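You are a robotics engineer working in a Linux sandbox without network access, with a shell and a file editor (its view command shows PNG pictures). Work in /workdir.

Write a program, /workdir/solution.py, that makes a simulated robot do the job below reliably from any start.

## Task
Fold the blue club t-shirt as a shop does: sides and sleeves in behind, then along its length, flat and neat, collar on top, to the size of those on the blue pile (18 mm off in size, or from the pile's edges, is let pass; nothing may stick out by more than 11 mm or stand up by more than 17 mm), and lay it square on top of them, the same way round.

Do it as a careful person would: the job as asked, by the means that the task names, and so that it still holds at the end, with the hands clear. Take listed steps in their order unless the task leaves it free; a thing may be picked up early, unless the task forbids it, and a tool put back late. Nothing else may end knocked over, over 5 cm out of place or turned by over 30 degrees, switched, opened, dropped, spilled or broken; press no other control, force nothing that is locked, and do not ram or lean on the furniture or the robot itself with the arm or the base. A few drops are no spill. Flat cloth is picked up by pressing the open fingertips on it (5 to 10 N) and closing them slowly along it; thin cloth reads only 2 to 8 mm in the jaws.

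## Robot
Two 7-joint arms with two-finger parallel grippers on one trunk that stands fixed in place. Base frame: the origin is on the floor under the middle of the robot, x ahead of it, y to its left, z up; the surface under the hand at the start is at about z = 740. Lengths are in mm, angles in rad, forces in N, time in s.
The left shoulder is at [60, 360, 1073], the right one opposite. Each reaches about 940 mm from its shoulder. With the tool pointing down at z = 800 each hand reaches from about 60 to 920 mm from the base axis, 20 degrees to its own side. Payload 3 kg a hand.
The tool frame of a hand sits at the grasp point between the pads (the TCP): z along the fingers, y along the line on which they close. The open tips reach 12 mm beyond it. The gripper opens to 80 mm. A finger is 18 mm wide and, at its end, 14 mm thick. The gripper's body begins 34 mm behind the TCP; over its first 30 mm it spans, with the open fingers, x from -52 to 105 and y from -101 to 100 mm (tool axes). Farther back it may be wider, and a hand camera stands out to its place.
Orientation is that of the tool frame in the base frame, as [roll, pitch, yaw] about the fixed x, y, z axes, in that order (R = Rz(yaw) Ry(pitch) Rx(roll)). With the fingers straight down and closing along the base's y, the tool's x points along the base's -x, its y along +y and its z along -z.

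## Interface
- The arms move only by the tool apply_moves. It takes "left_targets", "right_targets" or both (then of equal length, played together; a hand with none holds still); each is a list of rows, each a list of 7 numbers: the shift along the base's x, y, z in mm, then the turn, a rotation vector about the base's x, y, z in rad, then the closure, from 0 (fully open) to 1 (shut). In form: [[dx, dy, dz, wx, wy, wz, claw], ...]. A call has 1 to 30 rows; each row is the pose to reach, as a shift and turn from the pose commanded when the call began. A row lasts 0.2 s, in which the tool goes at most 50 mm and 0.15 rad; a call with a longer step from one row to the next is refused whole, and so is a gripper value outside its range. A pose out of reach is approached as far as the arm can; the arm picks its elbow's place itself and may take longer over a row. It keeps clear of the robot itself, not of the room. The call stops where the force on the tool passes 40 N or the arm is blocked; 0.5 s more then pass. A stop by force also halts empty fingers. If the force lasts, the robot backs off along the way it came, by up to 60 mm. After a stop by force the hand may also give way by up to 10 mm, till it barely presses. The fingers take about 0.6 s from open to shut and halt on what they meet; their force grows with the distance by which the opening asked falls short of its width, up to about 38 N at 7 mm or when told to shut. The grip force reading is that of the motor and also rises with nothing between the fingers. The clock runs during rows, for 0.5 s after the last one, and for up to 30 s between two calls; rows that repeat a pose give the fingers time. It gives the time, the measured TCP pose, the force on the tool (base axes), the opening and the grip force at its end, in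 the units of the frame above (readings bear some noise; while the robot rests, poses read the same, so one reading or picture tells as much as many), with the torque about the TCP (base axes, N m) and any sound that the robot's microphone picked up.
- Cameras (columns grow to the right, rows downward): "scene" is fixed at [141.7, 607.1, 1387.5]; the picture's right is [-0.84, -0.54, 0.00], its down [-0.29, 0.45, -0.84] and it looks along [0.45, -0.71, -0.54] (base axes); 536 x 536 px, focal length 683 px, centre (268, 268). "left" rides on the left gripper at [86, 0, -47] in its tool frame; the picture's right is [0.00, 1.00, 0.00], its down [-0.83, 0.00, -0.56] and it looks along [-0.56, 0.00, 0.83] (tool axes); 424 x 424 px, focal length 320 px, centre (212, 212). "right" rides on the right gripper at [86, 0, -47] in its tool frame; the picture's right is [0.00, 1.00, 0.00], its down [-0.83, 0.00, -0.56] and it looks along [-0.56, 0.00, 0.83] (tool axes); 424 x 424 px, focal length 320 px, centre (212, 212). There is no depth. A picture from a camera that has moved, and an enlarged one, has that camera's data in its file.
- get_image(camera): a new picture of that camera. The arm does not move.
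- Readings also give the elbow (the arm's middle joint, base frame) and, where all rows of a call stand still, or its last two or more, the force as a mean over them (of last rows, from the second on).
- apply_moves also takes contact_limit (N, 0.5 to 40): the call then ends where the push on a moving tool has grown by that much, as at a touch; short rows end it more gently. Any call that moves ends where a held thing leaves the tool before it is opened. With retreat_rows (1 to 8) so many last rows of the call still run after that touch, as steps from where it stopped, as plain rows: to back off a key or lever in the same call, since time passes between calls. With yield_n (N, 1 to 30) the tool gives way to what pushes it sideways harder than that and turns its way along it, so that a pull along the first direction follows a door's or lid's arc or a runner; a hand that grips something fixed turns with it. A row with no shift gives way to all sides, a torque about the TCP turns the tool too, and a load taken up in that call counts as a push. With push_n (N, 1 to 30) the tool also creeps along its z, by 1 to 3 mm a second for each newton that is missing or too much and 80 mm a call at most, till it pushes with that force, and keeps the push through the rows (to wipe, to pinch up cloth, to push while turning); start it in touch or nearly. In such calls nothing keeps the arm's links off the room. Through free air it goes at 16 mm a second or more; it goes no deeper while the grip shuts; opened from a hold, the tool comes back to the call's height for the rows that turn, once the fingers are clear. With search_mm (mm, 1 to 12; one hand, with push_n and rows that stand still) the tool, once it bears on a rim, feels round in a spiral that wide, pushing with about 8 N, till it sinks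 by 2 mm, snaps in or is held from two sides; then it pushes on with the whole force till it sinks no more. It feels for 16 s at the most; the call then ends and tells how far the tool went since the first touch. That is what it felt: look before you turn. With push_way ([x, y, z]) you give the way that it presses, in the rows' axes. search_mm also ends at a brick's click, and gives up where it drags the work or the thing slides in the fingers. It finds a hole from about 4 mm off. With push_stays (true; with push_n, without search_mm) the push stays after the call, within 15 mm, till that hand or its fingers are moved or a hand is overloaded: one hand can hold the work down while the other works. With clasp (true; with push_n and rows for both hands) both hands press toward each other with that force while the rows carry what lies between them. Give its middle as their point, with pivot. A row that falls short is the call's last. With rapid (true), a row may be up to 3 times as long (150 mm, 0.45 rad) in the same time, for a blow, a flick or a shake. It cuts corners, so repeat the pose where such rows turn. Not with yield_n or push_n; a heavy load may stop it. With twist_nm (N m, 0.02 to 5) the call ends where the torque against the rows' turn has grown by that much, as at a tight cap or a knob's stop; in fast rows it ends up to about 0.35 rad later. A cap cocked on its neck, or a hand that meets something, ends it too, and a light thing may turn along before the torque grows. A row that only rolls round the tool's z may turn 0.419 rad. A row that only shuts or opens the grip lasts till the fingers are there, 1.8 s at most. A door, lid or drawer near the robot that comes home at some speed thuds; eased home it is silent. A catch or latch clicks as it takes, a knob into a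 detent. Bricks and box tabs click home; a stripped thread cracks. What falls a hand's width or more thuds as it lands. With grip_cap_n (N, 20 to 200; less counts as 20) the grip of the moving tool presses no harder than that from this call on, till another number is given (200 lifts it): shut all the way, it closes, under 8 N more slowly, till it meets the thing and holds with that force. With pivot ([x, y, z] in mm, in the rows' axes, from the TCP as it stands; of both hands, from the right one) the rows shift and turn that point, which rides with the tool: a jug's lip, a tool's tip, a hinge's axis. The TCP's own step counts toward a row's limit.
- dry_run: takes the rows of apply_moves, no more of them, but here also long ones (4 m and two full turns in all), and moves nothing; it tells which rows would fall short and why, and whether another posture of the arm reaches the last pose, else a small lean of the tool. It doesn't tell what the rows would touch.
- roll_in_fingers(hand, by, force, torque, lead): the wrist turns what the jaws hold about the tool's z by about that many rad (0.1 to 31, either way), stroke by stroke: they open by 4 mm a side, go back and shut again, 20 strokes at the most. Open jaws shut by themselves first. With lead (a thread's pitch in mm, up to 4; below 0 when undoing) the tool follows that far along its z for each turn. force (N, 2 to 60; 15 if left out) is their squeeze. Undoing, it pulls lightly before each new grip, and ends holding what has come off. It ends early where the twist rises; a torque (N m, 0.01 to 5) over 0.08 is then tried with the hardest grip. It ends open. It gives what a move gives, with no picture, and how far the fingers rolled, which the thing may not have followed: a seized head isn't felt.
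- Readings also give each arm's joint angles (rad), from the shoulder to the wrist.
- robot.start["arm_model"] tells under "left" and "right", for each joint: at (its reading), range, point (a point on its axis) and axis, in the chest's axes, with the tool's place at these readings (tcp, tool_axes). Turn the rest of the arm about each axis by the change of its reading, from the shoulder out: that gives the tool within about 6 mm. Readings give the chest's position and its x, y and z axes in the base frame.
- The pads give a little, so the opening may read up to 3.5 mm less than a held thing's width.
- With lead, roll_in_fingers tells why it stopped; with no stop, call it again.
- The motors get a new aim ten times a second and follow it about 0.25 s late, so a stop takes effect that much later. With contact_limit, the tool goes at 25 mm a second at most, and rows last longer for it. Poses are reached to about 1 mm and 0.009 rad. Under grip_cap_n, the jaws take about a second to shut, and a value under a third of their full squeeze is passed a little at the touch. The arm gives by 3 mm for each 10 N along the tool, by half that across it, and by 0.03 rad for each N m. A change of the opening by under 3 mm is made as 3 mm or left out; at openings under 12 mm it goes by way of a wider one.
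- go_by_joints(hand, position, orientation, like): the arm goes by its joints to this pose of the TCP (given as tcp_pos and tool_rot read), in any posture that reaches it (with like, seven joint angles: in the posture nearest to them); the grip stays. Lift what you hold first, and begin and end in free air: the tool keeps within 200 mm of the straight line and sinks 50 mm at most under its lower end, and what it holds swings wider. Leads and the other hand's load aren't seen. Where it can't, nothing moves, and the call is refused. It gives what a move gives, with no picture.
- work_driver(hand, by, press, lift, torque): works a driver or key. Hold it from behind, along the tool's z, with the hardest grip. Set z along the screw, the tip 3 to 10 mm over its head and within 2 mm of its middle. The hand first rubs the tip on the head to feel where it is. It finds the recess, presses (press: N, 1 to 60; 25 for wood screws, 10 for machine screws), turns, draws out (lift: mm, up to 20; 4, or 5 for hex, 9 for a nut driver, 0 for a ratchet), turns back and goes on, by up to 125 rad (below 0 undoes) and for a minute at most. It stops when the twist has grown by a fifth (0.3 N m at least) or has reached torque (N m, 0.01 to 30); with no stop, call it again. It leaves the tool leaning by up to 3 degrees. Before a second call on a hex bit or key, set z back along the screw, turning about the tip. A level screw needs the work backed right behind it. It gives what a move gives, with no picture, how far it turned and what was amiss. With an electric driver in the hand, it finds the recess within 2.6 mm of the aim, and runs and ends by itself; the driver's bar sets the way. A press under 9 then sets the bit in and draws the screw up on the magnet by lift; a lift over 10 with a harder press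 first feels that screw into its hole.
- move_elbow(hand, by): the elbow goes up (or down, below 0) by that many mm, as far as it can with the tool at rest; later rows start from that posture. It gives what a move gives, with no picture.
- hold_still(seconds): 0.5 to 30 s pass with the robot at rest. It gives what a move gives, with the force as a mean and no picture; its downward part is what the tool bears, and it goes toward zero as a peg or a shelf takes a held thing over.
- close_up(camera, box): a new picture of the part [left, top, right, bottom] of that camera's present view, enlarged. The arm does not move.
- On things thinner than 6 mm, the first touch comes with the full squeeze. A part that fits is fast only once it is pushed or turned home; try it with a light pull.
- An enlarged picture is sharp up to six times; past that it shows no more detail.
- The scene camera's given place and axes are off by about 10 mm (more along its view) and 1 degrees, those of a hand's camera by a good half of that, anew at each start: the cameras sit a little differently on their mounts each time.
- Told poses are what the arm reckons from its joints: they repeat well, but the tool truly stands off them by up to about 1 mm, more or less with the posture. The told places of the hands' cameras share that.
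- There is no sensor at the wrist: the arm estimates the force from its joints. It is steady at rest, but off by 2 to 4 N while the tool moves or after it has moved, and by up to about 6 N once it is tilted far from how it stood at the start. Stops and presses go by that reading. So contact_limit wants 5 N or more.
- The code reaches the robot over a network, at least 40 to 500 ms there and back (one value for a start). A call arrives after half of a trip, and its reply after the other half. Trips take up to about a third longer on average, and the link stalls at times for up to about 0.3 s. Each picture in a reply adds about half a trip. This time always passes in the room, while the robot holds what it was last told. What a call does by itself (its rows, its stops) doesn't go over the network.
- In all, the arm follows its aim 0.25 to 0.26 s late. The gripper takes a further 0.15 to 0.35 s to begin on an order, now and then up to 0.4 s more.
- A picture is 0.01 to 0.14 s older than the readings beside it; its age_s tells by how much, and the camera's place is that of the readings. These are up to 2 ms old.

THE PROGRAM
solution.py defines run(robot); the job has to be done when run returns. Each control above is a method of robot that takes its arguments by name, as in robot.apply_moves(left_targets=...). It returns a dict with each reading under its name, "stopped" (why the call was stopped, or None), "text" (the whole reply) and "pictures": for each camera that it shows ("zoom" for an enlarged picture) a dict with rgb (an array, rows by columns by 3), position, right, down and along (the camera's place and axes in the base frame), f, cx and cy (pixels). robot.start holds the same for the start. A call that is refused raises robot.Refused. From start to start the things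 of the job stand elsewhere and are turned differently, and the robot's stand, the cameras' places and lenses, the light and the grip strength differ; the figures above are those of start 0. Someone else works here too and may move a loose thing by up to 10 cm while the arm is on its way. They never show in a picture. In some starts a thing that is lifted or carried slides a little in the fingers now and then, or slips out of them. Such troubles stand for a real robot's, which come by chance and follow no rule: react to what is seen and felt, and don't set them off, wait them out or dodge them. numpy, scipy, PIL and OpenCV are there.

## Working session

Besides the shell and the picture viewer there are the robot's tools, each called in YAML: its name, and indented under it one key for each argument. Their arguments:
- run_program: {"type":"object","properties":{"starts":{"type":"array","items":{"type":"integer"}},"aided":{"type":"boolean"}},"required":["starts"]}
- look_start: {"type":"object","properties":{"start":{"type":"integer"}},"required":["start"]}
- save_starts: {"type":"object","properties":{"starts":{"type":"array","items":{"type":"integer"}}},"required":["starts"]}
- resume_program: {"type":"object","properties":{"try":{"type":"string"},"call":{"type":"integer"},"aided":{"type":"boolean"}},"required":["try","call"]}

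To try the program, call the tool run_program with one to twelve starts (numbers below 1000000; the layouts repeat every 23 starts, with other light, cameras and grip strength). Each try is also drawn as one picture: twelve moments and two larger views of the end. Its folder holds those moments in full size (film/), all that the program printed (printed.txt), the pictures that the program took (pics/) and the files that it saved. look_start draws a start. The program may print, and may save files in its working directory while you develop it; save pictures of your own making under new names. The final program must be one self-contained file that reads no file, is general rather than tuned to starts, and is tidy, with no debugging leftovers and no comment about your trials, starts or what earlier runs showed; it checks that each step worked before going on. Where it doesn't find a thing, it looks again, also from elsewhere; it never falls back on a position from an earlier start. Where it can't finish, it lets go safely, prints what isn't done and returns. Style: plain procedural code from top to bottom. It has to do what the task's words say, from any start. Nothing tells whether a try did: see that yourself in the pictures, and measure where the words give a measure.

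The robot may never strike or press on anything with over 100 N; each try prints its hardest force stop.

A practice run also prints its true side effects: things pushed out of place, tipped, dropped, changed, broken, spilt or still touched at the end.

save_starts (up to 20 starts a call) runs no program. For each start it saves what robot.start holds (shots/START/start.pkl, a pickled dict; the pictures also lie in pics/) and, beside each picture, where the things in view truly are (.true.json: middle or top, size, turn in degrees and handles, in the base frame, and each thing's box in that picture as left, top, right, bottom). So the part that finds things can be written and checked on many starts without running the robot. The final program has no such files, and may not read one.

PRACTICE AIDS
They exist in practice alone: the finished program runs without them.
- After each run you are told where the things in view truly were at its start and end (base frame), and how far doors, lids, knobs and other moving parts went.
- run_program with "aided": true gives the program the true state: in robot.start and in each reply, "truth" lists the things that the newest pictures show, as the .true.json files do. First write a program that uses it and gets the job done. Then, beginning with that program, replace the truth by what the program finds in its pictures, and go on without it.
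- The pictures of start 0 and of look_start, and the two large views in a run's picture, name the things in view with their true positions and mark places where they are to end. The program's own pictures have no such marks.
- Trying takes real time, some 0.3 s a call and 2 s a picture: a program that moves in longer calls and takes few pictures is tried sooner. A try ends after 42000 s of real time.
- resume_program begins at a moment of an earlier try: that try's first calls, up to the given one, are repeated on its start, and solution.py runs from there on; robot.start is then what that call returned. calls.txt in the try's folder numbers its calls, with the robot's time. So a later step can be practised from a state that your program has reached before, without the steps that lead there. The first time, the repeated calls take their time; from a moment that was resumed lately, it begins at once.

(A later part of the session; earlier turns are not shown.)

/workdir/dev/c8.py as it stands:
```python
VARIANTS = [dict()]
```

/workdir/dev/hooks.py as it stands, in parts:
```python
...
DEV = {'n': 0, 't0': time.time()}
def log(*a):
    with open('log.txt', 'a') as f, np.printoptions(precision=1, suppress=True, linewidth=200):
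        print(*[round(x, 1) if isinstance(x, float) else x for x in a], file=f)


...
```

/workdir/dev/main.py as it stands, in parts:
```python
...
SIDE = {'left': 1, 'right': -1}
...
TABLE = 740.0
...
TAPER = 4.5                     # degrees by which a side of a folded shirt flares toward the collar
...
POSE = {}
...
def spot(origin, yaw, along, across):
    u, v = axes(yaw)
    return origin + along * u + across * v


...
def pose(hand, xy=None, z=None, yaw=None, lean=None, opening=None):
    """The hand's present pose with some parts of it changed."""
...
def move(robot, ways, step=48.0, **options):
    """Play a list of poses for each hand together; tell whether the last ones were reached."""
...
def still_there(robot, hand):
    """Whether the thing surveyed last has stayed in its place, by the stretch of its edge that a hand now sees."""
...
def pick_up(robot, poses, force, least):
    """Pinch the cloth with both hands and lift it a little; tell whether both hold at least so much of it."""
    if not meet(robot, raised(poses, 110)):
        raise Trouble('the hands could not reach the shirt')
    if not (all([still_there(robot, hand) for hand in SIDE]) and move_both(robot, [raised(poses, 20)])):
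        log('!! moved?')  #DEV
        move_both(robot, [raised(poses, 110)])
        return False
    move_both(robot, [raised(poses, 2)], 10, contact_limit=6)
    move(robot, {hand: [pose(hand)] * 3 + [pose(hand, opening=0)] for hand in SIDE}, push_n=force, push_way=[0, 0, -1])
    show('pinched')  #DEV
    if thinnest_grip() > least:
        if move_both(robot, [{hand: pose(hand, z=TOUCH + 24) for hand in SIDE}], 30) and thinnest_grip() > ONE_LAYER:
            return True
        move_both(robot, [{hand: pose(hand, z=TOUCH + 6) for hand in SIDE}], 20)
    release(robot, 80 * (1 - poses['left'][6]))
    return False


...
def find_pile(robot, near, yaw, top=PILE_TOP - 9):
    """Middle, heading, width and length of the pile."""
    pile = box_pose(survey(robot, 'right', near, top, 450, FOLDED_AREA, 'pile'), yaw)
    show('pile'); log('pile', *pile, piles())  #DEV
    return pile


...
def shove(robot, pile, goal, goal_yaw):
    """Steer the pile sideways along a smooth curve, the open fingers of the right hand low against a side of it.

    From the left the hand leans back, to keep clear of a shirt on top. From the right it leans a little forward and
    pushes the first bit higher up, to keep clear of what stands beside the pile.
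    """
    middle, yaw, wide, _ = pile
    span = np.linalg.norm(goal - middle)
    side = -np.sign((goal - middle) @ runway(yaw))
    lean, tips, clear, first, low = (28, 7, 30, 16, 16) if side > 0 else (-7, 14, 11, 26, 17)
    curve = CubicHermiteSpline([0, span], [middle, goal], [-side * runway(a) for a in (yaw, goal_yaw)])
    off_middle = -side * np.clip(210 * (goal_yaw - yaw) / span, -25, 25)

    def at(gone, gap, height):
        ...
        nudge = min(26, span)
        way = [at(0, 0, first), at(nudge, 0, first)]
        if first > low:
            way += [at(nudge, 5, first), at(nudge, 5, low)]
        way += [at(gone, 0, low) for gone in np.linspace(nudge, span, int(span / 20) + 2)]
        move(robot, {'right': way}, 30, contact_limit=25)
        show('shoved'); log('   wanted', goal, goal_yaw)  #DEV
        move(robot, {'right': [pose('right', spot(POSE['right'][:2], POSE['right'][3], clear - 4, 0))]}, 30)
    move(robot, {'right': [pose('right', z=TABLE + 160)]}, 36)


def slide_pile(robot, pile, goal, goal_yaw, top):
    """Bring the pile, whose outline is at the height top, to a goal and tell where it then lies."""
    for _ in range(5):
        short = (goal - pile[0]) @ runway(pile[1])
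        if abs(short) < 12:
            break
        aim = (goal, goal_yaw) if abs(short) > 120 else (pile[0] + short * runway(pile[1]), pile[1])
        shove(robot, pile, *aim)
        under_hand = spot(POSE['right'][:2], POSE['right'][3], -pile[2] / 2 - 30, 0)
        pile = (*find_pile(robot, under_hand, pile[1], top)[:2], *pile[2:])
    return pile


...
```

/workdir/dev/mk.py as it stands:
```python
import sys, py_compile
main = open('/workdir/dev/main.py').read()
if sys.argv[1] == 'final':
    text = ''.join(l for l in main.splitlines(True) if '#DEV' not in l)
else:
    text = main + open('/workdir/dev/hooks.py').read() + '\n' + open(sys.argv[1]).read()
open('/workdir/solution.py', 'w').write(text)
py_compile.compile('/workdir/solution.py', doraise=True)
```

```bash
cd /workdir/dev; python - <<'E'
s=open('main.py').read()
s=s.replace("all([still_there(robot, hand) for hand in SIDE])","all(still_there(robot, hand) for hand in SIDE)")
s=s.replace("""    pushes the first bit higher up, to keep clear of what stands beside the pile.
""","""    pushes the first bit higher up, to keep clear of what stands beside the pile. Tells roughly where the pile got to.
""")
s=s.replace("""        log('!! moved?')  #DEV
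        return
""","""        log('!! moved?')  #DEV
        return middle, yaw
""")
s=s.replace("""    move(robot, {'right': [pose('right', z=TABLE + 160)]}, 36)
""","""    move(robot, {'right': [pose('right', z=TABLE + 160)]}, 36)
    jaws = POSE['right'][3]
    return spot(POSE['right'][:2], jaws, -wide / 2 - tips - clear, 0), jaws - side * (90 + TAPER)
""")
s=s.replace("""        shove(robot, pile, *aim)
        under_hand = spot(POSE['right'][:2], POSE['right'][3], -pile[2] / 2 - 30, 0)
        pile = (*find_pile(robot, under_hand, pile[1], top)[:2], *pile[2:])
""","""        pile = (*find_pile(robot, *shove(robot, pile, *aim), top)[:2], *pile[2:])
""")
open('main.py','w').write(s)
E
python mk.py c8.py; python fake.py 3 2>&1 | cut -c1-170
```

```text
{}
[start] t=0.0 real=0 R[473, -405, 1000, 0] w80.0/0.0 Fz0.0
calibrate right [ 0.   0.   0.  -0.   0.   0.1]
[pile] t=21 real=1 
pile [ 619.9 -450. ] 11.9 207.5 237.1 []
calibrate left [ 0.1 -0.  -0.   0.   0.1  0.1]
spread [298.2  19.9] 4.0 500.7
   near left 352 [2.5 2.5 2.7 3.5]
   near right 342 [1.5 2.1 2.1 3. ]
[pinched] t=48.4 real=2 L[744, 148, 757, -176] w4.0/25.0 Fz0.0 R[305, 119, 757, 4] w4.0/25.0 Fz0.0
[top] t=51.4 real=2 L[752, 54, 945, -176] w4.0/25.0 Fz0.0 R[309, 25, 945, 4] w4.0/25.0 Fz0.0
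[laid] t=54.7 real=2 L[739, 291, 761, -173] w4.0/25.0 Fz0.0 R[298, 240, 761, 7] w4.0/25.0 Fz0.0
[released] t=57.3 real=2 L[739, 291, 874, -173] w22.0/0.0 Fz0.0 R[298, 240, 874, 7] w22.0/0.0 Fz0.0
half [294.3 143. ] 6.7 190.2 -83.3 [99. 99. 98. 99. 99. 98. 99. 99. 98. 99. 99. 99.]
   near left 331 [1.1 1.1 1.1 1.8]
   near right 357 [1.8 3.2 3.5 3.6]
[pinched] t=77.5 real=2 L[756, 100, 757, -173] w4.0/25.0 Fz0.0 R[319, 49, 757, 7] w4.0/25.0 Fz0.0
[top] t=80.9 real=2 L[738, 274, 945, -173] w4.0/25.0 Fz0.0 R[297, 222, 945, 7] w4.0/25.0 Fz0.0
[laid] t=83.8 real=2 L[759, 97, 761, -173] w4.0/25.0 Fz0.0 R[318, 45, 761, 7] w4.0/25.0 Fz0.0
[released] t=86.4 real=2 L[759, 97, 874, -173] w22.0/0.0 Fz0.0 R[318, 45, 874, 7] w22.0/0.0 Fz0.0
[strip] t=94.2 real=3 
   strip [542.1 165.8] 6.7 208.6 494.2 L [104. 105. 104. 104. 104. 104. 105. 104. 104.] R [104. 104. 104. 104. 105. 104. 104. 104. 104.]
[pile] t=100.2 real=3 
pile [ 620.  -450.1] 11.9 207.5 237.1 []
   near right 250 [1. 1. 1. 1.]
[down] t=107.3 real=3 R[647, -576, 766, -83] w80.0/0.0 Fz0.0
[shoved] t=112.4 real=3 R[550, -245, 757, -83] w80.0/0.0 Fz0.0
   wanted [ 525.5 -130. ] 11.9
[pile] t=117.8 real=3 
pile [ 526.1 -132.3] 11.9 207.5 237.1 []
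[strip] t=123.8 real=3 
   strip [541.7 165.7] 6.7 208.8 493.8 L [104. 104. 105. 104. 105. 105. 104. 105. 104.] R [105. 104. 104. 104. 104. 105. 104. 105. 104.]
   near left 385 [ 9.   9.2  9.8 10. ]
   near right 385 [10.  10.  10.3 11. ]
[pinched] t=136.6 real=3 L[541, 208, 757, -83] w7.0/25.0 Fz0.0 R[551, 124, 757, 97] w7.0/25.0 Fz0.0
[hang] t=143.4 real=3 
[laid] t=147.7 real=3 L[415, -112, 812, -78] w7.0/25.0 Fz0.0 R[433, -196, 812, 102] w7.0/25.0 Fz0.0
[released] t=150.3 real=3 L[415, -112, 925, -78] w30.0/0.0 Fz0.0 R[433, -196, 925, 102] w30.0/0.0 Fz0.0
[pressed] t=159.3 real=3 L[487, -56, 920, -78] w20.0/0.0 Fz0.0 R[521, -218, 920, 102] w20.0/0.0 Fz0.0
[placed] t=167.1 real=3 
   placed [ 526.5 -137.6] 9.5 201.3 231.0 L [ 96.  97.  98.  99. 100. 101. 102. 103. 104.] R [ 99.  99.  98.  99. 100. 101. 102. 103. 100.]
   edges 1.9 -7.1 0.3 5.1 []
   near right 409 [5.4 5.6 6.2 7.2]
[down] t=189.4 real=3 R[497, 5, 756, 106] w80.0/0.0 Fz0.0
[shoved] t=194.3 real=3 R[597, -342, 756, 106] w80.0/0.0 Fz0.0
   wanted [ 620.  -450.1] 11.9
[pile] t=199.9 real=3 
pile [ 621.3 -456.6] 11.9 197.2 225.4 []
```

run_program:
  starts: [312,313,314,315,316,317,318,319,320,321,322,333]
  aided: true

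```text
start 312: the program ran to its end; ended at 279 s after 135 calls; force stops 0; side effects: none; picture: runs/021_start312/film.png
truly, at the start (base frame, mm): blue club t-shirt middle [576.0, -71.0, 742.0], its own corners (two of the hem, then the upper outer ends) [[300.0, 86.0, 742.0], [335.0, -278.0, 743.0], [729.0, -332.0, 743.0], [676.0, 214.0, 743.0]], the middle of its top edge [799.0, -50.0, 742.0], 100% lying open; folded blue t-shirt middle [645.0, -511.0, 771.0], turned -81.0 degrees; folded blue t-shirt middle [657.0, -499.0, 750.0], turned -84.0 degrees
truly, at the end (base frame, mm): blue club t-shirt middle [632.0, -520.0, 794.0], its own corners (two of the hem, then the upper outer ends) [[753.0, -454.0, 793.0], [774.0, -553.0, 793.0], [663.0, -463.0, 797.0], [675.0, -501.0, 788.0]], the middle of its top edge [750.0, -514.0, 797.0], 27% lying open; address label middle [530.0, -750.0, 815.0], turned -90.0 degrees; red motor box middle [308.0, -712.0, 764.0], turned -90.0 degrees; green wheel box middle [408.0, -755.0, 760.0], turned -90.0 degrees; label feeder middle [556.0, -750.0, 777.0], turned -90.0 degrees; folded blue t-shirt middle [645.0, -515.0, 771.0], turned -83.0 degrees; folded blue t-shirt middle [657.0, -512.0, 750.0], turned -84.0 degrees; blue servo box middle [310.0, -794.0, 757.0], turned -90.0 degrees
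truly, parts that move: brown carton left top flap turns from 90 (shut) to 0 (open) degrees: 0 at the start, 0 to 0 on the way, 0 at the end; brown carton front top flap turns from 90 (shut) to 0 (open) degrees: 0 at the start, 0 to 0 on the way, 0 at the end; brown carton left wall turns from 90 (shut) to 0 (open) degrees: 2 at the start, 2 to 2 on the way, 2 at the end

start 313: the program ran to its end; ended at 279 s after 125 calls; force stops 0; side effects: none; picture: runs/021_start313/film.png
truly, at the start (base frame, mm): blue club t-shirt middle [552.0, -4.0, 742.0], its own corners (two of the hem, then the upper outer ends) [[283.0, 164.0, 742.0], [303.0, -201.0, 743.0], [694.0, -271.0, 743.0], [664.0, 277.0, 743.0]], the middle of its top edge [776.0, 8.0, 742.0], 100% lying open; folded blue t-shirt middle [679.0, -449.0, 771.0], turned -101.0 degrees; folded blue t-shirt middle [689.0, -453.0, 750.0], turned -103.0 degrees
truly, at the end (base frame, mm): blue club t-shirt middle [671.0, -443.0, 794.0], its own corners (two of the hem, then the upper outer ends) [[804.0, -417.0, 793.0], [795.0, -516.0, 792.0], [716.0, -397.0, 799.0], [728.0, -445.0, 799.0]], the middle of its top edge [786.0, -470.0, 797.0], 28% lying open; address label middle [530.0, -700.0, 815.0], turned -90.0 degrees; red motor box middle [308.0, -662.0, 764.0], turned -90.0 degrees; green wheel box middle [408.0, -705.0, 760.0], turned -90.0 degrees; label feeder middle [556.0, -700.0, 777.0], turned -90.0 degrees; blue servo box middle [310.0, -744.0, 757.0], turned -90.0 degrees; folded blue t-shirt middle [686.0, -439.0, 771.0], turned -97.0 degrees; folded blue t-shirt middle [694.0, -453.0, 750.0], turned -100.0 degrees; brown carton left wall middle [415.0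, -880.0, 748.0], turned to 2.0 degrees (shut 90.0, open 0.0)
truly, parts that move: brown carton left top flap turns from 90 (shut) to 0 (open) degrees: 0 at the start, 0 to 0 on the way, 0 at the end; brown carton front top flap turns from 90 (shut) to 0 (open) degrees: 0 at the start, 0 to 0 on the way, 0 at the end; brown carton left wall turns from 90 (shut) to 0 (open) degrees: 2 at the start, 2 to 2 on the way, 2 at the end

start 314: the program ran to its end; ended at 302 s after 139 calls; force stops 0; side effects: none; picture: runs/021_start314/film.png
truly, at the start (base frame, mm): blue club t-shirt middle [544.0, -20.0, 742.0], its own corners (two of the hem, then the upper outer ends) [[264.0, 130.0, 742.0], [308.0, -232.0, 743.0], [702.0, -277.0, 743.0], [637.0, 268.0, 743.0]], the middle of its top edge [766.0, 7.0, 742.0], 100% lying open; folded blue t-shirt middle [676.0, -491.0, 771.0], turned -97.0 degrees; folded blue t-shirt middle [685.0, -495.0, 750.0], turned -100.0 degrees
truly, at the end (base frame, mm): blue club t-shirt middle [668.0, -498.0, 793.0], its own corners (two of the hem, then the upper outer ends) [[795.0, -443.0, 796.0], [803.0, -559.0, 795.0], [699.0, -440.0, 795.0], [707.0, -485.0, 786.0]], the middle of its top edge [786.0, -503.0, 789.0], 28% lying open; address label middle [530.0, -750.0, 815.0], turned -90.0 degrees; red motor box middle [308.0, -712.0, 764.0], turned -90.0 degrees; green wheel box middle [408.0, -755.0, 760.0], turned -90.0 degrees; label feeder middle [556.0, -750.0, 777.0], turned -90.0 degrees; blue servo box middle [310.0, -794.0, 757.0], turned -90.0 degrees; folded blue t-shirt middle [684.0, -494.0, 771.0], turned -90.0 degrees; folded blue t-shirt middle [692.0, -501.0, 750.0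], turned -92.0 degrees
truly, parts that move: brown carton left top flap turns from 90 (shut) to 0 (open) degrees: 0 at the start, 0 to 0 on the way, 0 at the end; brown carton front top flap turns from 90 (shut) to 0 (open) degrees: 0 at the start, 0 to 0 on the way, 0 at the end; brown carton left wall turns from 90 (shut) to 0 (open) degrees: 2 at the start, 2 to 2 on the way, 2 at the end

start 315: the program ran to its end; ended at 267 s after 128 calls; force stops 0; side effects: none; picture: runs/021_start315/film.png
truly, at the start (base frame, mm): blue club t-shirt middle [525.0, 3.0, 742.0], its own corners (two of the hem, then the upper outer ends) [[260.0, 178.0, 742.0], [271.0, -187.0, 743.0], [661.0, -267.0, 743.0], [643.0, 282.0, 743.0]], the middle of its top edge [749.0, 11.0, 742.0], 100% lying open; folded blue t-shirt middle [697.0, -409.0, 771.0], turned -87.0 degrees; folded blue t-shirt middle [708.0, -403.0, 750.0], turned -89.0 degrees
truly, at the end (base frame, mm): blue club t-shirt middle [683.0, -421.0, 794.0], its own corners (two of the hem, then the upper outer ends) [[809.0, -390.0, 791.0], [797.0, -444.0, 793.0], [735.0, -372.0, 795.0], [716.0, -405.0, 788.0]], the middle of its top edge [802.0, -416.0, 794.0], 27% lying open; address label middle [530.0, -650.0, 815.0], turned -90.0 degrees; green wheel box middle [408.0, -655.0, 760.0], turned -90.0 degrees; red motor box middle [308.0, -612.0, 764.0], turned -90.0 degrees; label feeder middle [556.0, -650.0, 777.0], turned -90.0 degrees; blue servo box middle [310.0, -694.0, 757.0], turned -90.0 degrees; brown carton left wall middle [415.0, -830.0, 748.0], turned to 2.0 degrees (shut 90.0, open 0.0); brown carton left top flap middle [500.0, -830.0, 748.0], turned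 to 0.0 degrees (shut 90.0, open 0.0); brown carton left bottom flap middle [330.0, -830.0, 748.0], turned to 0.0 degrees (shut 90.0, open 0.0); folded blue t-shirt middle [698.0, -413.0, 771.0], turned -86.0 degrees; brown carton middle [415.0, -865.0, 742.0], turned -90.0 degrees; folded blue t-shirt middle [710.0, -414.0, 750.0], turned -87.0 degrees; brown carton front top flap middle [504.0, -865.0, 742.0], turned to 0.0 degrees (shut 90.0, open 0.0); brown carton front bottom flap middle [327.0, -865.0, 742.0], turned to 0.0 degrees (shut 90.0, open 0.0)
truly, parts that move: brown carton front top flap turns from 90 (shut) to 0 (open) degrees: 0 at the start, 0 to 0 on the way, 0 at the end; brown carton left wall turns from 90 (shut) to 0 (open) degrees: 2 at the start, 2 to 2 on the way, 2 at the end; brown carton left top flap turns from 90 (shut) to 0 (open) degrees: 0 at the start, 0 to 0 on the way, 0 at the end; brown carton left bottom flap turns from 90 (shut) to 0 (open) degrees: 0 at the start, 0 to 0 on the way, 0 at the end; brown carton front bottom flap turns from 90 (shut) to 0 (open) degrees: 0 at the start, 0 to 0 on the way, 0 at the end

start 316: the program ran to its end; ended at 252 s after 127 calls; force stops 0; side effects: none; picture: runs/021_start316/film.png
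truly, at the start (base frame, mm): blue club t-shirt middle [544.0, 9.0, 742.0], its own corners (two of the hem, then the upper outer ends) [[277.0, 180.0, 742.0], [292.0, -184.0, 743.0], [682.0, -260.0, 743.0], [660.0, 288.0, 743.0]], the middle of its top edge [768.0, 18.0, 742.0], 100% lying open; folded blue t-shirt middle [665.0, -410.0, 771.0], turned -100.0 degrees; folded blue t-shirt middle [675.0, -415.0, 750.0], turned -102.0 degrees
truly, at the end (base frame, mm): blue club t-shirt middle [655.0, -415.0, 794.0], its own corners (two of the hem, then the upper outer ends) [[785.0, -395.0, 790.0], [778.0, -474.0, 794.0], [711.0, -370.0, 796.0], [699.0, -392.0, 789.0]], the middle of its top edge [769.0, -436.0, 798.0], 27% lying open; address label middle [530.0, -650.0, 815.0], turned -90.0 degrees; green wheel box middle [408.0, -655.0, 760.0], turned -90.0 degrees; red motor box middle [308.0, -612.0, 764.0], turned -90.0 degrees; label feeder middle [556.0, -650.0, 777.0], turned -90.0 degrees; blue servo box middle [310.0, -694.0, 757.0], turned -90.0 degrees; folded blue t-shirt middle [668.0, -413.0, 771.0], turned -98.0 degrees; brown carton left wall middle [415.0, -830.0, 748.0], turned to 2.0 degrees (shut 90.0, open 0.0); brown carton left top flap middle [500.0, -830.0, 748.0], turned to 0.0 degrees (shut 90.0, open 0.0); brown carton left bottom flap middle [330.0, -830.0, 748.0], turned to 0.0 degrees (shut 90.0, open 0.0); folded blue t-shirt middle [676.0, -428.0, 750.0], turned -100.0 degrees; brown carton middle [415.0, -865.0, 742.0], turned -90.0 degrees; brown carton front top flap middle [504.0, -865.0, 742.0], turned to 0.0 degrees (shut 90.0, open 0.0)
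truly, parts that move: brown carton left wall turns from 90 (shut) to 0 (open) degrees: 2 at the start, 2 to 2 on the way, 2 at the end; brown carton left top flap turns from 90 (shut) to 0 (open) degrees: 0 at the start, 0 to 0 on the way, 0 at the end; brown carton front top flap turns from 90 (shut) to 0 (open) degrees: 0 at the start, 0 to 0 on the way, 0 at the end; brown carton left bottom flap turns from 90 (shut) to 0 (open) degrees: 0 at the start, 0 to 0 on the way, 0 at the end

start 317: the program ran to its end; ended at 313 s after 139 calls; force stops 0; side effects: none; picture: runs/021_start317/film.png
truly, at the start (base frame, mm): blue club t-shirt middle [539.0, -72.0, 742.0], its own corners (two of the hem, then the upper outer ends) [[253.0, 65.0, 742.0], [313.0, -295.0, 743.0], [709.0, -322.0, 743.0], [619.0, 219.0, 743.0]], the middle of its top edge [760.0, -35.0, 742.0], 100% lying open; folded blue t-shirt middle [564.0, -547.0, 771.0], turned -102.0 degrees; folded blue t-shirt middle [573.0, -550.0, 750.0], turned -104.0 degrees
truly, at the end (base frame, mm): blue club t-shirt middle [546.0, -553.0, 794.0], its own corners (two of the hem, then the upper outer ends) [[690.0, -533.0, 794.0], [650.0, -617.0, 789.0], [597.0, -512.0, 800.0], [596.0, -547.0, 787.0]], the middle of its top edge [661.0, -584.0, 791.0], 27% lying open; folded blue t-shirt middle [563.0, -551.0, 771.0], turned -104.0 degrees; folded blue t-shirt middle [568.0, -563.0, 750.0], turned -105.0 degrees; address label middle [530.0, -800.0, 815.0], turned -90.0 degrees; red motor box middle [308.0, -762.0, 764.0], turned -90.0 degrees; green wheel box middle [408.0, -805.0, 760.0], turned -90.0 degrees; label feeder middle [556.0, -800.0, 777.0], turned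 -90.0 degrees; blue servo box middle [310.0, -844.0, 757.0], turned -90.0 degrees
truly, parts that move: brown carton left top flap turns from 90 (shut) to 0 (open) degrees: 0 at the start, 0 to 0 on the way, 0 at the end; brown carton left wall turns from 90 (shut) to 0 (open) degrees: 2 at the start, 2 to 2 on the way, 2 at the end; brown carton front top flap turns from 90 (shut) to 0 (open) degrees: 0 at the start, 0 to 0 on the way, 0 at the end; brown carton left bottom flap turns from 90 (shut) to 0 (open) degrees: 0 at the start, 0 to 0 on the way, 0 at the end; brown carton front bottom flap turns from 90 (shut) to 0 (open) degrees: 0 at the start, 0 to 0 on the way, 0 at the end

start 318: the program ran to its end; ended at 282 s after 129 calls; force stops 0; side effects: none; picture: runs/021_start318/film.png
truly, at the start (base frame, mm): blue club t-shirt middle [532.0, 142.0, 742.0], its own corners (two of the hem, then the upper outer ends) [[273.0, 326.0, 742.0], [271.0, -39.0, 743.0], [657.0, -133.0, 743.0], [661.0, 416.0, 743.0]], the middle of its top edge [756.0, 141.0, 742.0], 100% lying open; folded blue t-shirt middle [593.0, -384.0, 771.0], turned -86.0 degrees; folded blue t-shirt middle [604.0, -377.0, 750.0], turned -89.0 degrees
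truly, at the end (base frame, mm): blue club t-shirt middle [575.0, -394.0, 793.0], its own corners (two of the hem, then the upper outer ends) [[704.0, -336.0, 796.0], [688.0, -414.0, 792.0], [625.0, -349.0, 795.0], [622.0, -382.0, 788.0]], the middle of its top edge [693.0, -383.0, 797.0], 27% lying open; address label middle [530.0, -600.0, 815.0], turned -90.0 degrees; green wheel box middle [408.0, -605.0, 760.0], turned -90.0 degrees; red motor box middle [308.0, -562.0, 764.0], turned -90.0 degrees; label feeder middle [556.0, -600.0, 777.0], turned -90.0 degrees; blue servo box middle [310.0, -644.0, 757.0], turned -90.0 degrees; folded blue t-shirt middle [594.0, -388.0, 771.0], turned -86.0 degrees; brown carton left wall middle [415.0, -780.0, 748.0], turned to 2.0 degrees (shut 90.0, open 0.0); brown carton left top flap middle [500.0, -780.0, 748.0], turned to 0.0 degrees (shut 90.0, open 0.0); brown carton left bottom flap middle [330.0, -780.0, 748.0], turned to 0.0 degrees (shut 90.0, open 0.0); folded blue t-shirt middle [606.0, -388.0, 750.0], turned -86.0 degrees; brown carton middle [415.0, -815.0, 742.0], turned -90.0 degrees; brown carton front top flap middle [504.0, -815.0, 742.0], turned to 0.0 degrees (shut 90.0, open 0.0); brown carton front bottom flap middle [326.0, -815.0, 742.0], turned to 0.0 degrees (shut 90.0, open 0.0)
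truly, parts that move: brown carton left top flap turns from 90 (shut) to 0 (open) degrees: 0 at the start, 0 to 0 on the way, 0 at the end; brown carton left wall turns from 90 (shut) to 0 (open) degrees: 2 at the start, 2 to 2 on the way, 2 at the end; brown carton front top flap turns from 90 (shut) to 0 (open) degrees: 0 at the start, 0 to 0 on the way, 0 at the end; brown carton left bottom flap turns from 90 (shut) to 0 (open) degrees: 0 at the start, 0 to 0 on the way, 0 at the end; brown carton front bottom flap turns from 90 (shut) to 0 (open) degrees: 0 at the start, 0 to 0 on the way, 0 at the end

start 319: the program ran to its end; ended at 268 s after 124 calls; force stops 0; side effects: none; picture: runs/021_start319/film.png
truly, at the start (base frame, mm): blue club t-shirt middle [538.0, 29.0, 742.0], its own corners (two of the hem, then the upper outer ends) [[313.0, 253.0, 742.0], [251.0, -106.0, 743.0], [616.0, -263.0, 743.0], [710.0, 278.0, 743.0]], the middle of its top edge [759.0, -9.0, 742.0], 100% lying open; folded blue t-shirt middle [655.0, -451.0, 771.0], turned -80.0 degrees; folded blue t-shirt middle [666.0, -439.0, 750.0], turned -83.0 degrees
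truly, at the end (base frame, mm): blue club t-shirt middle [636.0, -463.0, 794.0], its own corners (two of the hem, then the upper outer ends) [[753.0, -406.0, 788.0], [749.0, -471.0, 792.0], [681.0, -405.0, 798.0], [680.0, -430.0, 790.0]], the middle of its top edge [751.0, -439.0, 786.0], 26% lying open; address label middle [530.0, -700.0, 815.0], turned -90.0 degrees; red motor box middle [308.0, -662.0, 764.0], turned -90.0 degrees; green wheel box middle [408.0, -705.0, 760.0], turned -90.0 degrees; label feeder middle [556.0, -700.0, 777.0], turned -90.0 degrees; blue servo box middle [310.0, -744.0, 757.0], turned -90.0 degrees; folded blue t-shirt middle [658.0, -455.0, 771.0], turned -80.0 degrees; folded blue t-shirt middle [669.0, -452.0, 750.0], turned -81.0 degrees; brown carton left wall middle [415.0, -880.0, 748.0], turned to 2.0 degrees (shut 90.0, open 0.0)
truly, parts that move: brown carton left top flap turns from 90 (shut) to 0 (open) degrees: 0 at the start, 0 to 0 on the way, 0 at the end; brown carton front top flap turns from 90 (shut) to 0 (open) degrees: 0 at the start, 0 to 0 on the way, 0 at the end; brown carton left wall turns from 90 (shut) to 0 (open) degrees: 2 at the start, 2 to 2 on the way, 2 at the end

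start 320: the program ran to its end; ended at 306 s after 139 calls; force stops 0; side effects: none; picture: runs/021_start320/film.png
truly, at the start (base frame, mm): blue club t-shirt middle [572.0, -89.0, 742.0], its own corners (two of the hem, then the upper outer ends) [[313.0, 94.0, 742.0], [312.0, -271.0, 743.0], [699.0, -363.0, 743.0], [699.0, 185.0, 743.0]], the middle of its top edge [796.0, -89.0, 742.0], 100% lying open; folded blue t-shirt middle [703.0, -525.0, 771.0], turned -85.0 degrees; folded blue t-shirt middle [715.0, -517.0, 750.0], turned -88.0 degrees
truly, at the end (base frame, mm): blue club t-shirt middle [690.0, -534.0, 794.0], its own corners (two of the hem, then the upper outer ends) [[797.0, -486.0, 788.0], [826.0, -565.0, 791.0], [722.0, -476.0, 795.0], [736.0, -518.0, 789.0]], the middle of its top edge [810.0, -527.0, 789.0], 27% lying open; red motor box middle [358.0, -712.0, 764.0], turned -90.0 degrees; address label middle [580.0, -750.0, 815.0], turned -90.0 degrees; green wheel box middle [458.0, -755.0, 760.0], turned -90.0 degrees; blue servo box middle [360.0, -794.0, 757.0], turned -90.0 degrees; label feeder middle [606.0, -750.0, 777.0], turned -90.0 degrees; folded blue t-shirt middle [709.0, -528.0, 771.0], turned -84.0 degrees; folded blue t-shirt middle [721.0, -528.0, 750.0], turned -85.0 degrees
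truly, parts that move: brown carton left top flap turns from 90 (shut) to 0 (open) degrees: 0 at the start, 0 to 0 on the way, 0 at the end; brown carton front top flap turns from 90 (shut) to 0 (open) degrees: 0 at the start, 0 to 0 on the way, 0 at the end; brown carton left wall turns from 90 (shut) to 0 (open) degrees: 2 at the start, 2 to 2 on the way, 2 at the end

start 321: the program ran to its end; ended at 317 s after 139 calls; force stops 0; side effects: none; picture: runs/021_start321/film.png
truly, at the start (base frame, mm): blue club t-shirt middle [579.0, -81.0, 742.0], its own corners (two of the hem, then the upper outer ends) [[337.0, 124.0, 742.0], [304.0, -239.0, 743.0], [681.0, -365.0, 743.0], [730.0, 181.0, 743.0]], the middle of its top edge [802.0, -101.0, 742.0], 100% lying open; folded blue t-shirt middle [616.0, -561.0, 771.0], turned -83.0 degrees; folded blue t-shirt middle [628.0, -551.0, 750.0], turned -86.0 degrees
truly, at the end (base frame, mm): blue club t-shirt middle [601.0, -571.0, 793.0], its own corners (two of the hem, then the upper outer ends) [[704.0, -513.0, 787.0], [740.0, -624.0, 791.0], [625.0, -511.0, 796.0], [645.0, -550.0, 787.0]], the middle of its top edge [722.0, -554.0, 784.0], 28% lying open; folded blue t-shirt middle [624.0, -565.0, 771.0], turned -82.0 degrees; red motor box middle [358.0, -762.0, 764.0], turned -90.0 degrees; folded blue t-shirt middle [635.0, -562.0, 750.0], turned -82.0 degrees; address label middle [580.0, -800.0, 815.0], turned -90.0 degrees; green wheel box middle [458.0, -805.0, 760.0], turned -90.0 degrees; label feeder middle [606.0, -800.0, 777.0], turned -90.0 degrees; blue servo box middle [360.0, -844.0, 757.0], turned -90.0 degrees
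truly, parts that move: brown carton left top flap turns from 90 (shut) to 0 (open) degrees: 0 at the start, 0 to 0 on the way, 0 at the end; brown carton left wall turns from 90 (shut) to 0 (open) degrees: 2 at the start, 2 to 2 on the way, 2 at the end; brown carton front top flap turns from 90 (shut) to 0 (open) degrees: 0 at the start, 0 to 0 on the way, 0 at the end; brown carton left bottom flap turns from 90 (shut) to 0 (open) degrees: 0 at the start, 0 to 0 on the way, 0 at the end; brown carton front bottom flap turns from 90 (shut) to 0 (open) degrees: 0 at the start, 0 to 0 on the way, 0 at the end

start 322: the program ran to its end; ended at 275 s after 124 calls; force stops 0; side effects: none; picture: runs/021_start322/film.png
truly, at the start (base frame, mm): blue club t-shirt middle [577.0, 90.0, 742.0], its own corners (two of the hem, then the upper outer ends) [[311.0, 263.0, 742.0], [324.0, -102.0, 743.0], [713.0, -180.0, 743.0], [694.0, 368.0, 743.0]], the middle of its top edge [801.0, 97.0, 742.0], 100% lying open; folded blue t-shirt middle [580.0, -407.0, 771.0], turned -84.0 degrees; folded blue t-shirt middle [592.0, -398.0, 750.0], turned -87.0 degrees
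truly, at the end (base frame, mm): blue club t-shirt middle [562.0, -415.0, 794.0], its own corners (two of the hem, then the upper outer ends) [[689.0, -371.0, 791.0], [683.0, -443.0, 796.0], [588.0, -343.0, 798.0], [610.0, -389.0, 789.0]], the middle of its top edge [683.0, -403.0, 799.0], 27% lying open; address label middle [530.0, -650.0, 815.0], turned -90.0 degrees; green wheel box middle [408.0, -655.0, 760.0], turned -90.0 degrees; red motor box middle [308.0, -612.0, 764.0], turned -90.0 degrees; label feeder middle [556.0, -650.0, 777.0], turned -90.0 degrees; blue servo box middle [310.0, -694.0, 757.0], turned -90.0 degrees; folded blue t-shirt middle [583.0, -409.0, 771.0], turned -84.0 degrees; folded blue t-shirt middle [594.0, -407.0, 750.0], turned -85.0 degrees; brown carton left wall middle [415.0, -830.0, 748.0], turned to 2.0 degrees (shut 90.0, open 0.0); brown carton left top flap middle [500.0, -830.0, 748.0], turned to 0.0 degrees (shut 90.0, open 0.0); brown carton left bottom flap middle [330.0, -830.0, 748.0], turned to 0.0 degrees (shut 90.0, open 0.0); brown carton middle [415.0, -865.0, 742.0], turned -90.0 degrees; brown carton front top flap middle [504.0, -865.0, 742.0], turned to 0.0 degrees (shut 90.0, open 0.0); brown carton front bottom flap middle [327.0, -865.0, 742.0], turned to 0.0 degrees (shut 90.0, open 0.0)
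truly, parts that move: brown carton left wall turns from 90 (shut) to 0 (open) degrees: 2 at the start, 2 to 2 on the way, 2 at the end; brown carton left top flap turns from 90 (shut) to 0 (open) degrees: 0 at the start, 0 to 0 on the way, 0 at the end; brown carton left bottom flap turns from 90 (shut) to 0 (open) degrees: 0 at the start, 0 to 0 on the way, 0 at the end; brown carton front top flap turns from 90 (shut) to 0 (open) degrees: 0 at the start, 0 to 0 on the way, 0 at the end; brown carton front bottom flap turns from 90 (shut) to 0 (open) degrees: 0 at the start, 0 to 0 on the way, 0 at the end

start 333: the program ran to its end; ended at 303 s after 146 calls; force stops 0; side effects: none; picture: runs/021_start333/film.png
truly, at the start (base frame, mm): blue club t-shirt middle [555.0, -63.0, 742.0], its own corners (two of the hem, then the upper outer ends) [[330.0, 161.0, 742.0], [268.0, -198.0, 743.0], [633.0, -355.0, 743.0], [727.0, 185.0, 743.0]], the middle of its top edge [776.0, -102.0, 742.0], 100% lying open; folded blue t-shirt middle [565.0, -496.0, 771.0], turned -91.0 degrees; folded blue t-shirt middle [574.0, -493.0, 750.0], turned -93.0 degrees
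truly, at the end (base frame, mm): blue club t-shirt middle [551.0, -502.0, 793.0], its own corners (two of the hem, then the upper outer ends) [[679.0, -439.0, 793.0], [666.0, -541.0, 791.0], [606.0, -461.0, 800.0], [595.0, -486.0, 787.0]], the middle of its top edge [671.0, -507.0, 789.0], 28% lying open; address label middle [530.0, -750.0, 815.0], turned -90.0 degrees; folded blue t-shirt middle [568.0, -501.0, 771.0], turned -91.0 degrees; folded blue t-shirt middle [575.0, -505.0, 750.0], turned -91.0 degrees; red motor box middle [308.0, -712.0, 764.0], turned -90.0 degrees; green wheel box middle [408.0, -755.0, 760.0], turned -90.0 degrees; label feeder middle [556.0, -750.0, 777.0], turned -90.0 degrees; blue servo box middle [310.0, -794.0, 757.0], turned -90.0 degrees
truly, parts that move: brown carton left top flap turns from 90 (shut) to 0 (open) degrees: 0 at the start, 0 to 0 on the way, 0 at the end; brown carton left wall turns from 90 (shut) to 0 (open) degrees: 2 at the start, 2 to 2 on the way, 2 at the end; brown carton front top flap turns from 90 (shut) to 0 (open) degrees: 0 at the start, 0 to 0 on the way, 0 at the end; brown carton left bottom flap turns from 90 (shut) to 0 (open) degrees: 0 at the start, 0 to 0 on the way, 0 at the end; brown carton front bottom flap turns from 90 (shut) to 0 (open) degrees: 0 at the start, 0 to 0 on the way, 0 at the end
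```

```bash
cd /workdir/runs; for d in 021_*; do echo "== $d $(cat $d/printed.txt | head -2)"; grep -E "!!|   edges|   placed|^\[placed" $d/log.txt | cut -c1-230; grep -E "^\[(pinched)" $d/log.txt | python3 -c "
import sys,re
for l in sys.stdin:
    print(l[1:4], '|'.join(re.findall(r' w(\S+)',l)), end='  ')
print()"; done; grep -h "   near" 021_*/log.txt | python3 -c "
import sys,re,numpy as np
a=np.array([[float(x) for x in re.findall(r'\d+\.?\d*',l)] for l in sys.stdin if '[' in l]); print(len(a), a.min(0), np.median(a,0), a.max(0), np.sort(a[:,2])[-8:])"; cd ../dev; python hmap.py 21 splaced placed 781
```

```text
== 021_start312 
[placed] t=216.6 real=3249  top 812.0 c [557, -133, 794] neck [676, -126, 797] [[677, -66, 793], [700, -165, 793], [588, -76, 797], [600, -114, 788]]
   placed [ 568.8 -134.6] 6.4 206.8 255.1 L [ 96. 101. 101. 102. 103. 105. 106. 105. 102.] R [ 84. 101. 101. 102. 105. 105. 106. 105. 102.]
   edges -13.6 6.0 4.9 9.3 [([571, -128, 771], 7.0), ([582, -125, 750], 8.0)]
   !! REFUSED
pin 4.2/9.6|4.5/11.5  pin 4.8/10.3|3.5/36.9  pin 8.2/6.3|6.5/29.6  
== 021_start313 
   !! stopped in row 2 (right hand): the force on the tool changed by as much as was asked; the commanded pose now lies on the row's line, as far along as the tool got [] [[532.0, 214.0, 757.0, -82.0, 2.0, -17.0], [544.0, 131.0, 7
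[placed] t=233.6 real=3410  top 814.0 c [638, -132, 794] neck [755, -117, 796] [[753, -61, 793], [780, -157, 792], [663, -73, 799], [692, -114, 799]]
   placed [ 646.8 -132. ] 14.2 209.5 252.7 L [ 94. 102. 102. 103. 104. 105. 108. 109. 105.] R [ 92.  99. 100. 103. 106. 107. 107. 106. 103.]
   edges -14.1 5.0 6.6 10.0 [([651, -125, 771], 14.0), ([663, -122, 750], 13.0)]
   !! REFUSED
pin 3.2/30.5|3.8/31.2  pin 3.8/11.0|3.8/31.2  pin 5.7/18.7|6.5/20.9  
== 021_start314 
   !! stopped in row 2 (left hand): the force on the tool changed by as much as was asked; the commanded pose now lies on the row's line, as far along as the tool got [] [[526.0, 213.0, 757.0, -82.0, 2.0, -17.0], [538.0, 130.0, 75
[placed] t=233.8 real=3033  top 813.0 c [626, -132, 793] neck [743, -115, 789] [[741, -54, 796], [770, -167, 795], [646, -69, 795], [662, -112, 786]]
   placed [ 636.1 -133.5] 11.7 207.1 251.9 L [103. 103. 101. 100. 102. 104. 106. 106. 105.] R [ 96. 100. 100. 102. 104. 104. 105. 105. 105.]
   edges -14.4 4.6 7.4 10.6 [([642, -127, 771], 10.0), ([653, -124, 750], 10.0)]
   !! REFUSED
pin 4.5/8.1|3.8/23.2  pin 4.2/23.2|4.2/23.1  pin 6.4/14.4|8.3/15.7  
== 021_start315 
   !! stopped in row 2 (left hand): the force on the tool changed by as much as was asked; the commanded pose now lies on the row's line, as far along as the tool got [] [[519.0, 214.0, 757.0, -83.0, 2.0, -17.0], [528.0, 131.0, 75
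[placed] t=227.3 real=3204  top 812.0 c [632, -138, 794] neck [749, -117, 794] [[753, -90, 791], [748, -146, 793], [677, -83, 795], [662, -117, 788]]
   placed [ 642.2 -137.7] 8.0 208.1 252.7 L [ 98. 103. 103. 103. 104. 104. 104. 107. 101.] R [ 91. 104. 102. 101. 105. 105. 106. 104. 101.]
   edges -13.8 7.7 9.7 9.7 [([646, -129, 771], 12.0), ([656, -125, 750], 12.0)]
pin 4.2/9.3|3.8/31.0  pin 4.5/9.3|3.8/31.2  pin 7.3/11.2|8.0/6.0  
== 021_start316 
   !! stopped in row 2 (left hand): the force on the tool changed by as much as was asked; the commanded pose now lies on the row's line, as far along as the tool got [] [[529.0, 221.0, 757.0, -83.0, 2.0, -17.0], [538.0, 137.0, 75
[placed] t=213.0 real=3208  top 814.0 c [631, -130, 794] neck [745, -110, 798] [[745, -67, 790], [767, -143, 794], [668, -69, 796], [664, -93, 789]]
   placed [ 639.8 -129.4] 9.5 206.0 254.6 L [ 95.  99.  99. 100. 103. 105. 105. 106. 106.] R [ 86.  98.  98. 101. 102. 105. 105. 106. 106.]
   edges -13.9 4.7 10.2 4.7 [([643, -125, 771], 12.0), ([654, -123, 750], 11.0)]
   !! REFUSED
pin 3.8/13.6|3.8/11.3  pin 3.2/45.2|4.2/16.8  pin 6.6/21.1|7.6/11.0  
== 021_start317 
   !! stopped in row 2 (left hand): the force on the tool changed by as much as was asked; the commanded pose now lies on the row's line, as far along as the tool got [] [[524.0, 218.0, 757.0, -84.0, 2.0, -17.0], [533.0, 134.0, 75
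[placed] t=240.8 real=2874  top 813.0 c [589, -134, 794] neck [707, -149, 791] [[729, -93, 794], [701, -182, 789], [634, -87, 800], [637, -121, 787]]
   placed [ 599.4 -137.5] -8.9 205.8 252.3 L [ 93. 100. 101. 102. 103. 104. 104. 104. 103.] R [ 91.  98. 100. 102. 103. 104. 104. 103. 102.]
   edges -14.0 5.9 9.7 6.7 [([605, -132, 771], -6.0), ([611, -140, 750], -5.0)]
   !! REFUSED
pin 3.9/20.3|4.5/19.5  pin 4.2/19.7|3.8/19.9  pin 7.9/14.0|6.9/14.0  
== 021_start318 
   !! joints refused right [288. 242. 865.  -1.   0.   0.]
   !! stopped in row 2 (left hand): the force on the tool changed by as much as was asked; the commanded pose now lies on the row's line, as far along as the tool got [] [[522.0, 260.0, 757.0, -84.0, 2.0, -17.0], [531.0, 177.0, 75
[placed] t=237.5 real=3148  top 813.0 c [544, -135, 793] neck [662, -126, 797] [[674, -79, 796], [656, -157, 793], [595, -91, 795], [592, -124, 788]]
   placed [ 551.6 -136.5] 3.0 211.2 253.8 L [ 84. 102. 101. 103. 104. 108. 111. 108. 107.] R [ 98. 101. 101. 103. 104. 107. 108. 108. 107.]
   edges -20.8 -2.0 6.2 9.0 [([563, -130, 771], 3.0), ([575, -131, 750], 3.0)]
pin 3.0/42.7|3.8/9.4  pin 4.3/15.2|4.6/11.1  pin 6.2/34.7|7.3/9.1  
== 021_start319 
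   !! stopped in row 2 (left hand): the force on the tool changed by as much as was asked; the commanded pose now lies on the row's line, as far along as the tool got [] [[523.0, 214.0, 757.0, -85.0, 2.0, -17.0], [531.0, 130.0, 75
[placed] t=224.8 real=3177  top 815.0 c [564, -134, 794] neck [680, -112, 786] [[683, -80, 788], [677, -144, 792], [610, -77, 798], [609, -102, 790]]
   placed [ 574.2 -135.5] 7.5 200.0 247.1 L [ 95.  99.  98.  99.  99. 101. 102. 101. 101.] R [ 95.  99.  98.  97. 100. 101. 102. 102. 101.]
   edges -19.4 -3.3 7.8 8.2 [([586, -128, 771], 8.0), ([597, -124, 750], 9.0)]
pin 4.9/6.3|4.3/21.8  pin 4.9/6.5|4.1/6.4  pin 6.7/16.9|6.7/17.4  
== 021_start320 
   !! stopped in row 2 (left hand): the force on the tool changed by as much as was asked; the commanded pose now lies on the row's line, as far along as the tool got [] [[545.0, 217.0, 757.0, -82.0, 2.0, -17.0], [557.0, 133.0, 75
[placed] t=237.4 real=3281  top 811.0 c [621, -132, 794] neck [742, -121, 789] [[727, -81, 788], [759, -158, 791], [652, -73, 795], [667, -114, 789]]
   placed [ 633.4 -134.9] 8.5 206.0 254.5 L [ 98. 100. 101. 102. 103. 103. 105. 104. 102.] R [ 86. 100. 100. 102. 103. 104. 104. 103. 103.]
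   edges -17.9 3.7 2.8 9.7 [([641, -127, 771], 8.0), ([652, -124, 750], 8.0)]
   !! REFUSED
pin 3.4/28.4|4.0/28.0  pin 4.0/28.3|3.7/28.5  pin 7.4/17.5|8.1/5.8  
== 021_start321 
   !! stopped in row 2 (left hand): the force on the tool changed by as much as was asked; the commanded pose now lies on the row's line, as far along as the tool got [] [[547.0, 215.0, 757.0, -82.0, 3.0, -17.0], [559.0, 132.0, 75
[placed] t=245.2 real=3353  top 811.0 c [520, -133, 793] neck [641, -120, 784] [[624, -79, 787], [656, -191, 791], [545, -73, 796], [564, -113, 787]]
   placed [ 531.1 -135.6] 7.8 209.6 250.4 L [101. 102. 102. 102. 104. 106. 109. 107. 105.] R [ 95. 100. 102. 105. 104. 105. 105. 107. 111.]
   edges -21.1 -1.1 4.7 11.2 [([543, -129, 771], 6.0), ([553, -126, 750], 7.0)]
   !! REFUSED
pin 4.2/7.4|4.2/8.1  pin 3.6/29.9|4.2/11.3  pin 8.4/9.5|7.6/7.8  
== 021_start322 
   !! stopped in row 2 (left hand): the force on the tool changed by as much as was asked; the commanded pose now lies on the row's line, as far along as the tool got [] [[553.0, 215.0, 757.0, -84.0, 2.0, -17.0], [563.0, 132.0, 75
[placed] t=232.7 real=3623  top 813.0 c [525, -136, 794] neck [646, -127, 799] [[653, -96, 791], [645, -168, 796], [552, -65, 798], [573, -111, 789]]
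   placed [ 536.9 -135.5] 3.4 206.6 261.1 L [ 94. 101. 102. 102. 104. 103. 104. 105. 102.] R [ 95. 100. 102. 103. 104. 104. 104. 105. 105.]
   edges -20.1 2.0 8.4 5.2 [([546, -132, 771], 4.0), ([557, -131, 750], 5.0)]
pin 3.8/11.5|3.2/42.1  pin 4.4/14.7|3.2/41.4  pin 6.2/19.8|7.4/14.6  
== 021_start333 
   !! stopped in row 2 (left hand): the force on the tool changed by as much as was asked; the commanded pose now lies on the row's line, as far along as the tool got [] [[534.0, 214.0, 757.0, -84.0, 2.0, -17.0], [543.0, 131.0, 75
   !! stopped in row 2 (left hand): the force on the tool changed by as much as was asked; the commanded pose now lies on the row's line, as far along as the tool got [] [[532.0, 213.0, 757.0, -84.0, 2.0, -17.0], [540.0, 129.0, 75
[placed] t=259.8 real=3762  top 813.0 c [539, -132, 793] neck [659, -140, 789] [[670, -72, 793], [653, -174, 792], [595, -92, 800], [584, -117, 787]]
   placed [ 548.3 -134.2] -3.1 214.2 255.3 L [ 91. 100. 102. 105. 106. 109. 110. 109. 108.] R [ 95. 101. 102. 104. 106. 110. 110. 110. 110.]
   edges -17.0 1.4 9.7 7.6 [([556, -132, 771], -2.0), ([563, -137, 750], -2.0)]
pin 3.3/41.9|3.9/12.9  pin 4.5/13.3|3.6/11.8  pin 4.5/41.8|7.2/9.3  pin 6.0/29.2|5.7/28.0  
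103 [222.    0.    0.    0.7   1. ] [350.    2.1   3.    3.5   4.5] [405.   11.   17.2  19.7  20.9] [11.  11.5 11.5 11.6 11.7 11.9 11.9 17.2]
start312 [16. 20. 22. 25. 28. 29.]
start313 [13. 18. 20. 24. 27. 29.]
start314 [13. 18. 20. 23. 25. 27.]
start315 [17. 22. 25. 27. 29. 31.]
start316 [12. 17. 21. 24. 27. 28.]
start317 [13. 18. 22. 24. 27. 28.]
start318 [17. 21. 24. 27. 30. 32.]
start319 [11. 17. 20. 24. 27. 28.]
start320 [14. 19. 22. 24. 25. 27.]
start321 [13. 21. 24. 26. 28. 29.]
start322 [22. 27. 30. 33. 36. 37.]
start333 [15. 20. 23. 26. 27. 29.]
```

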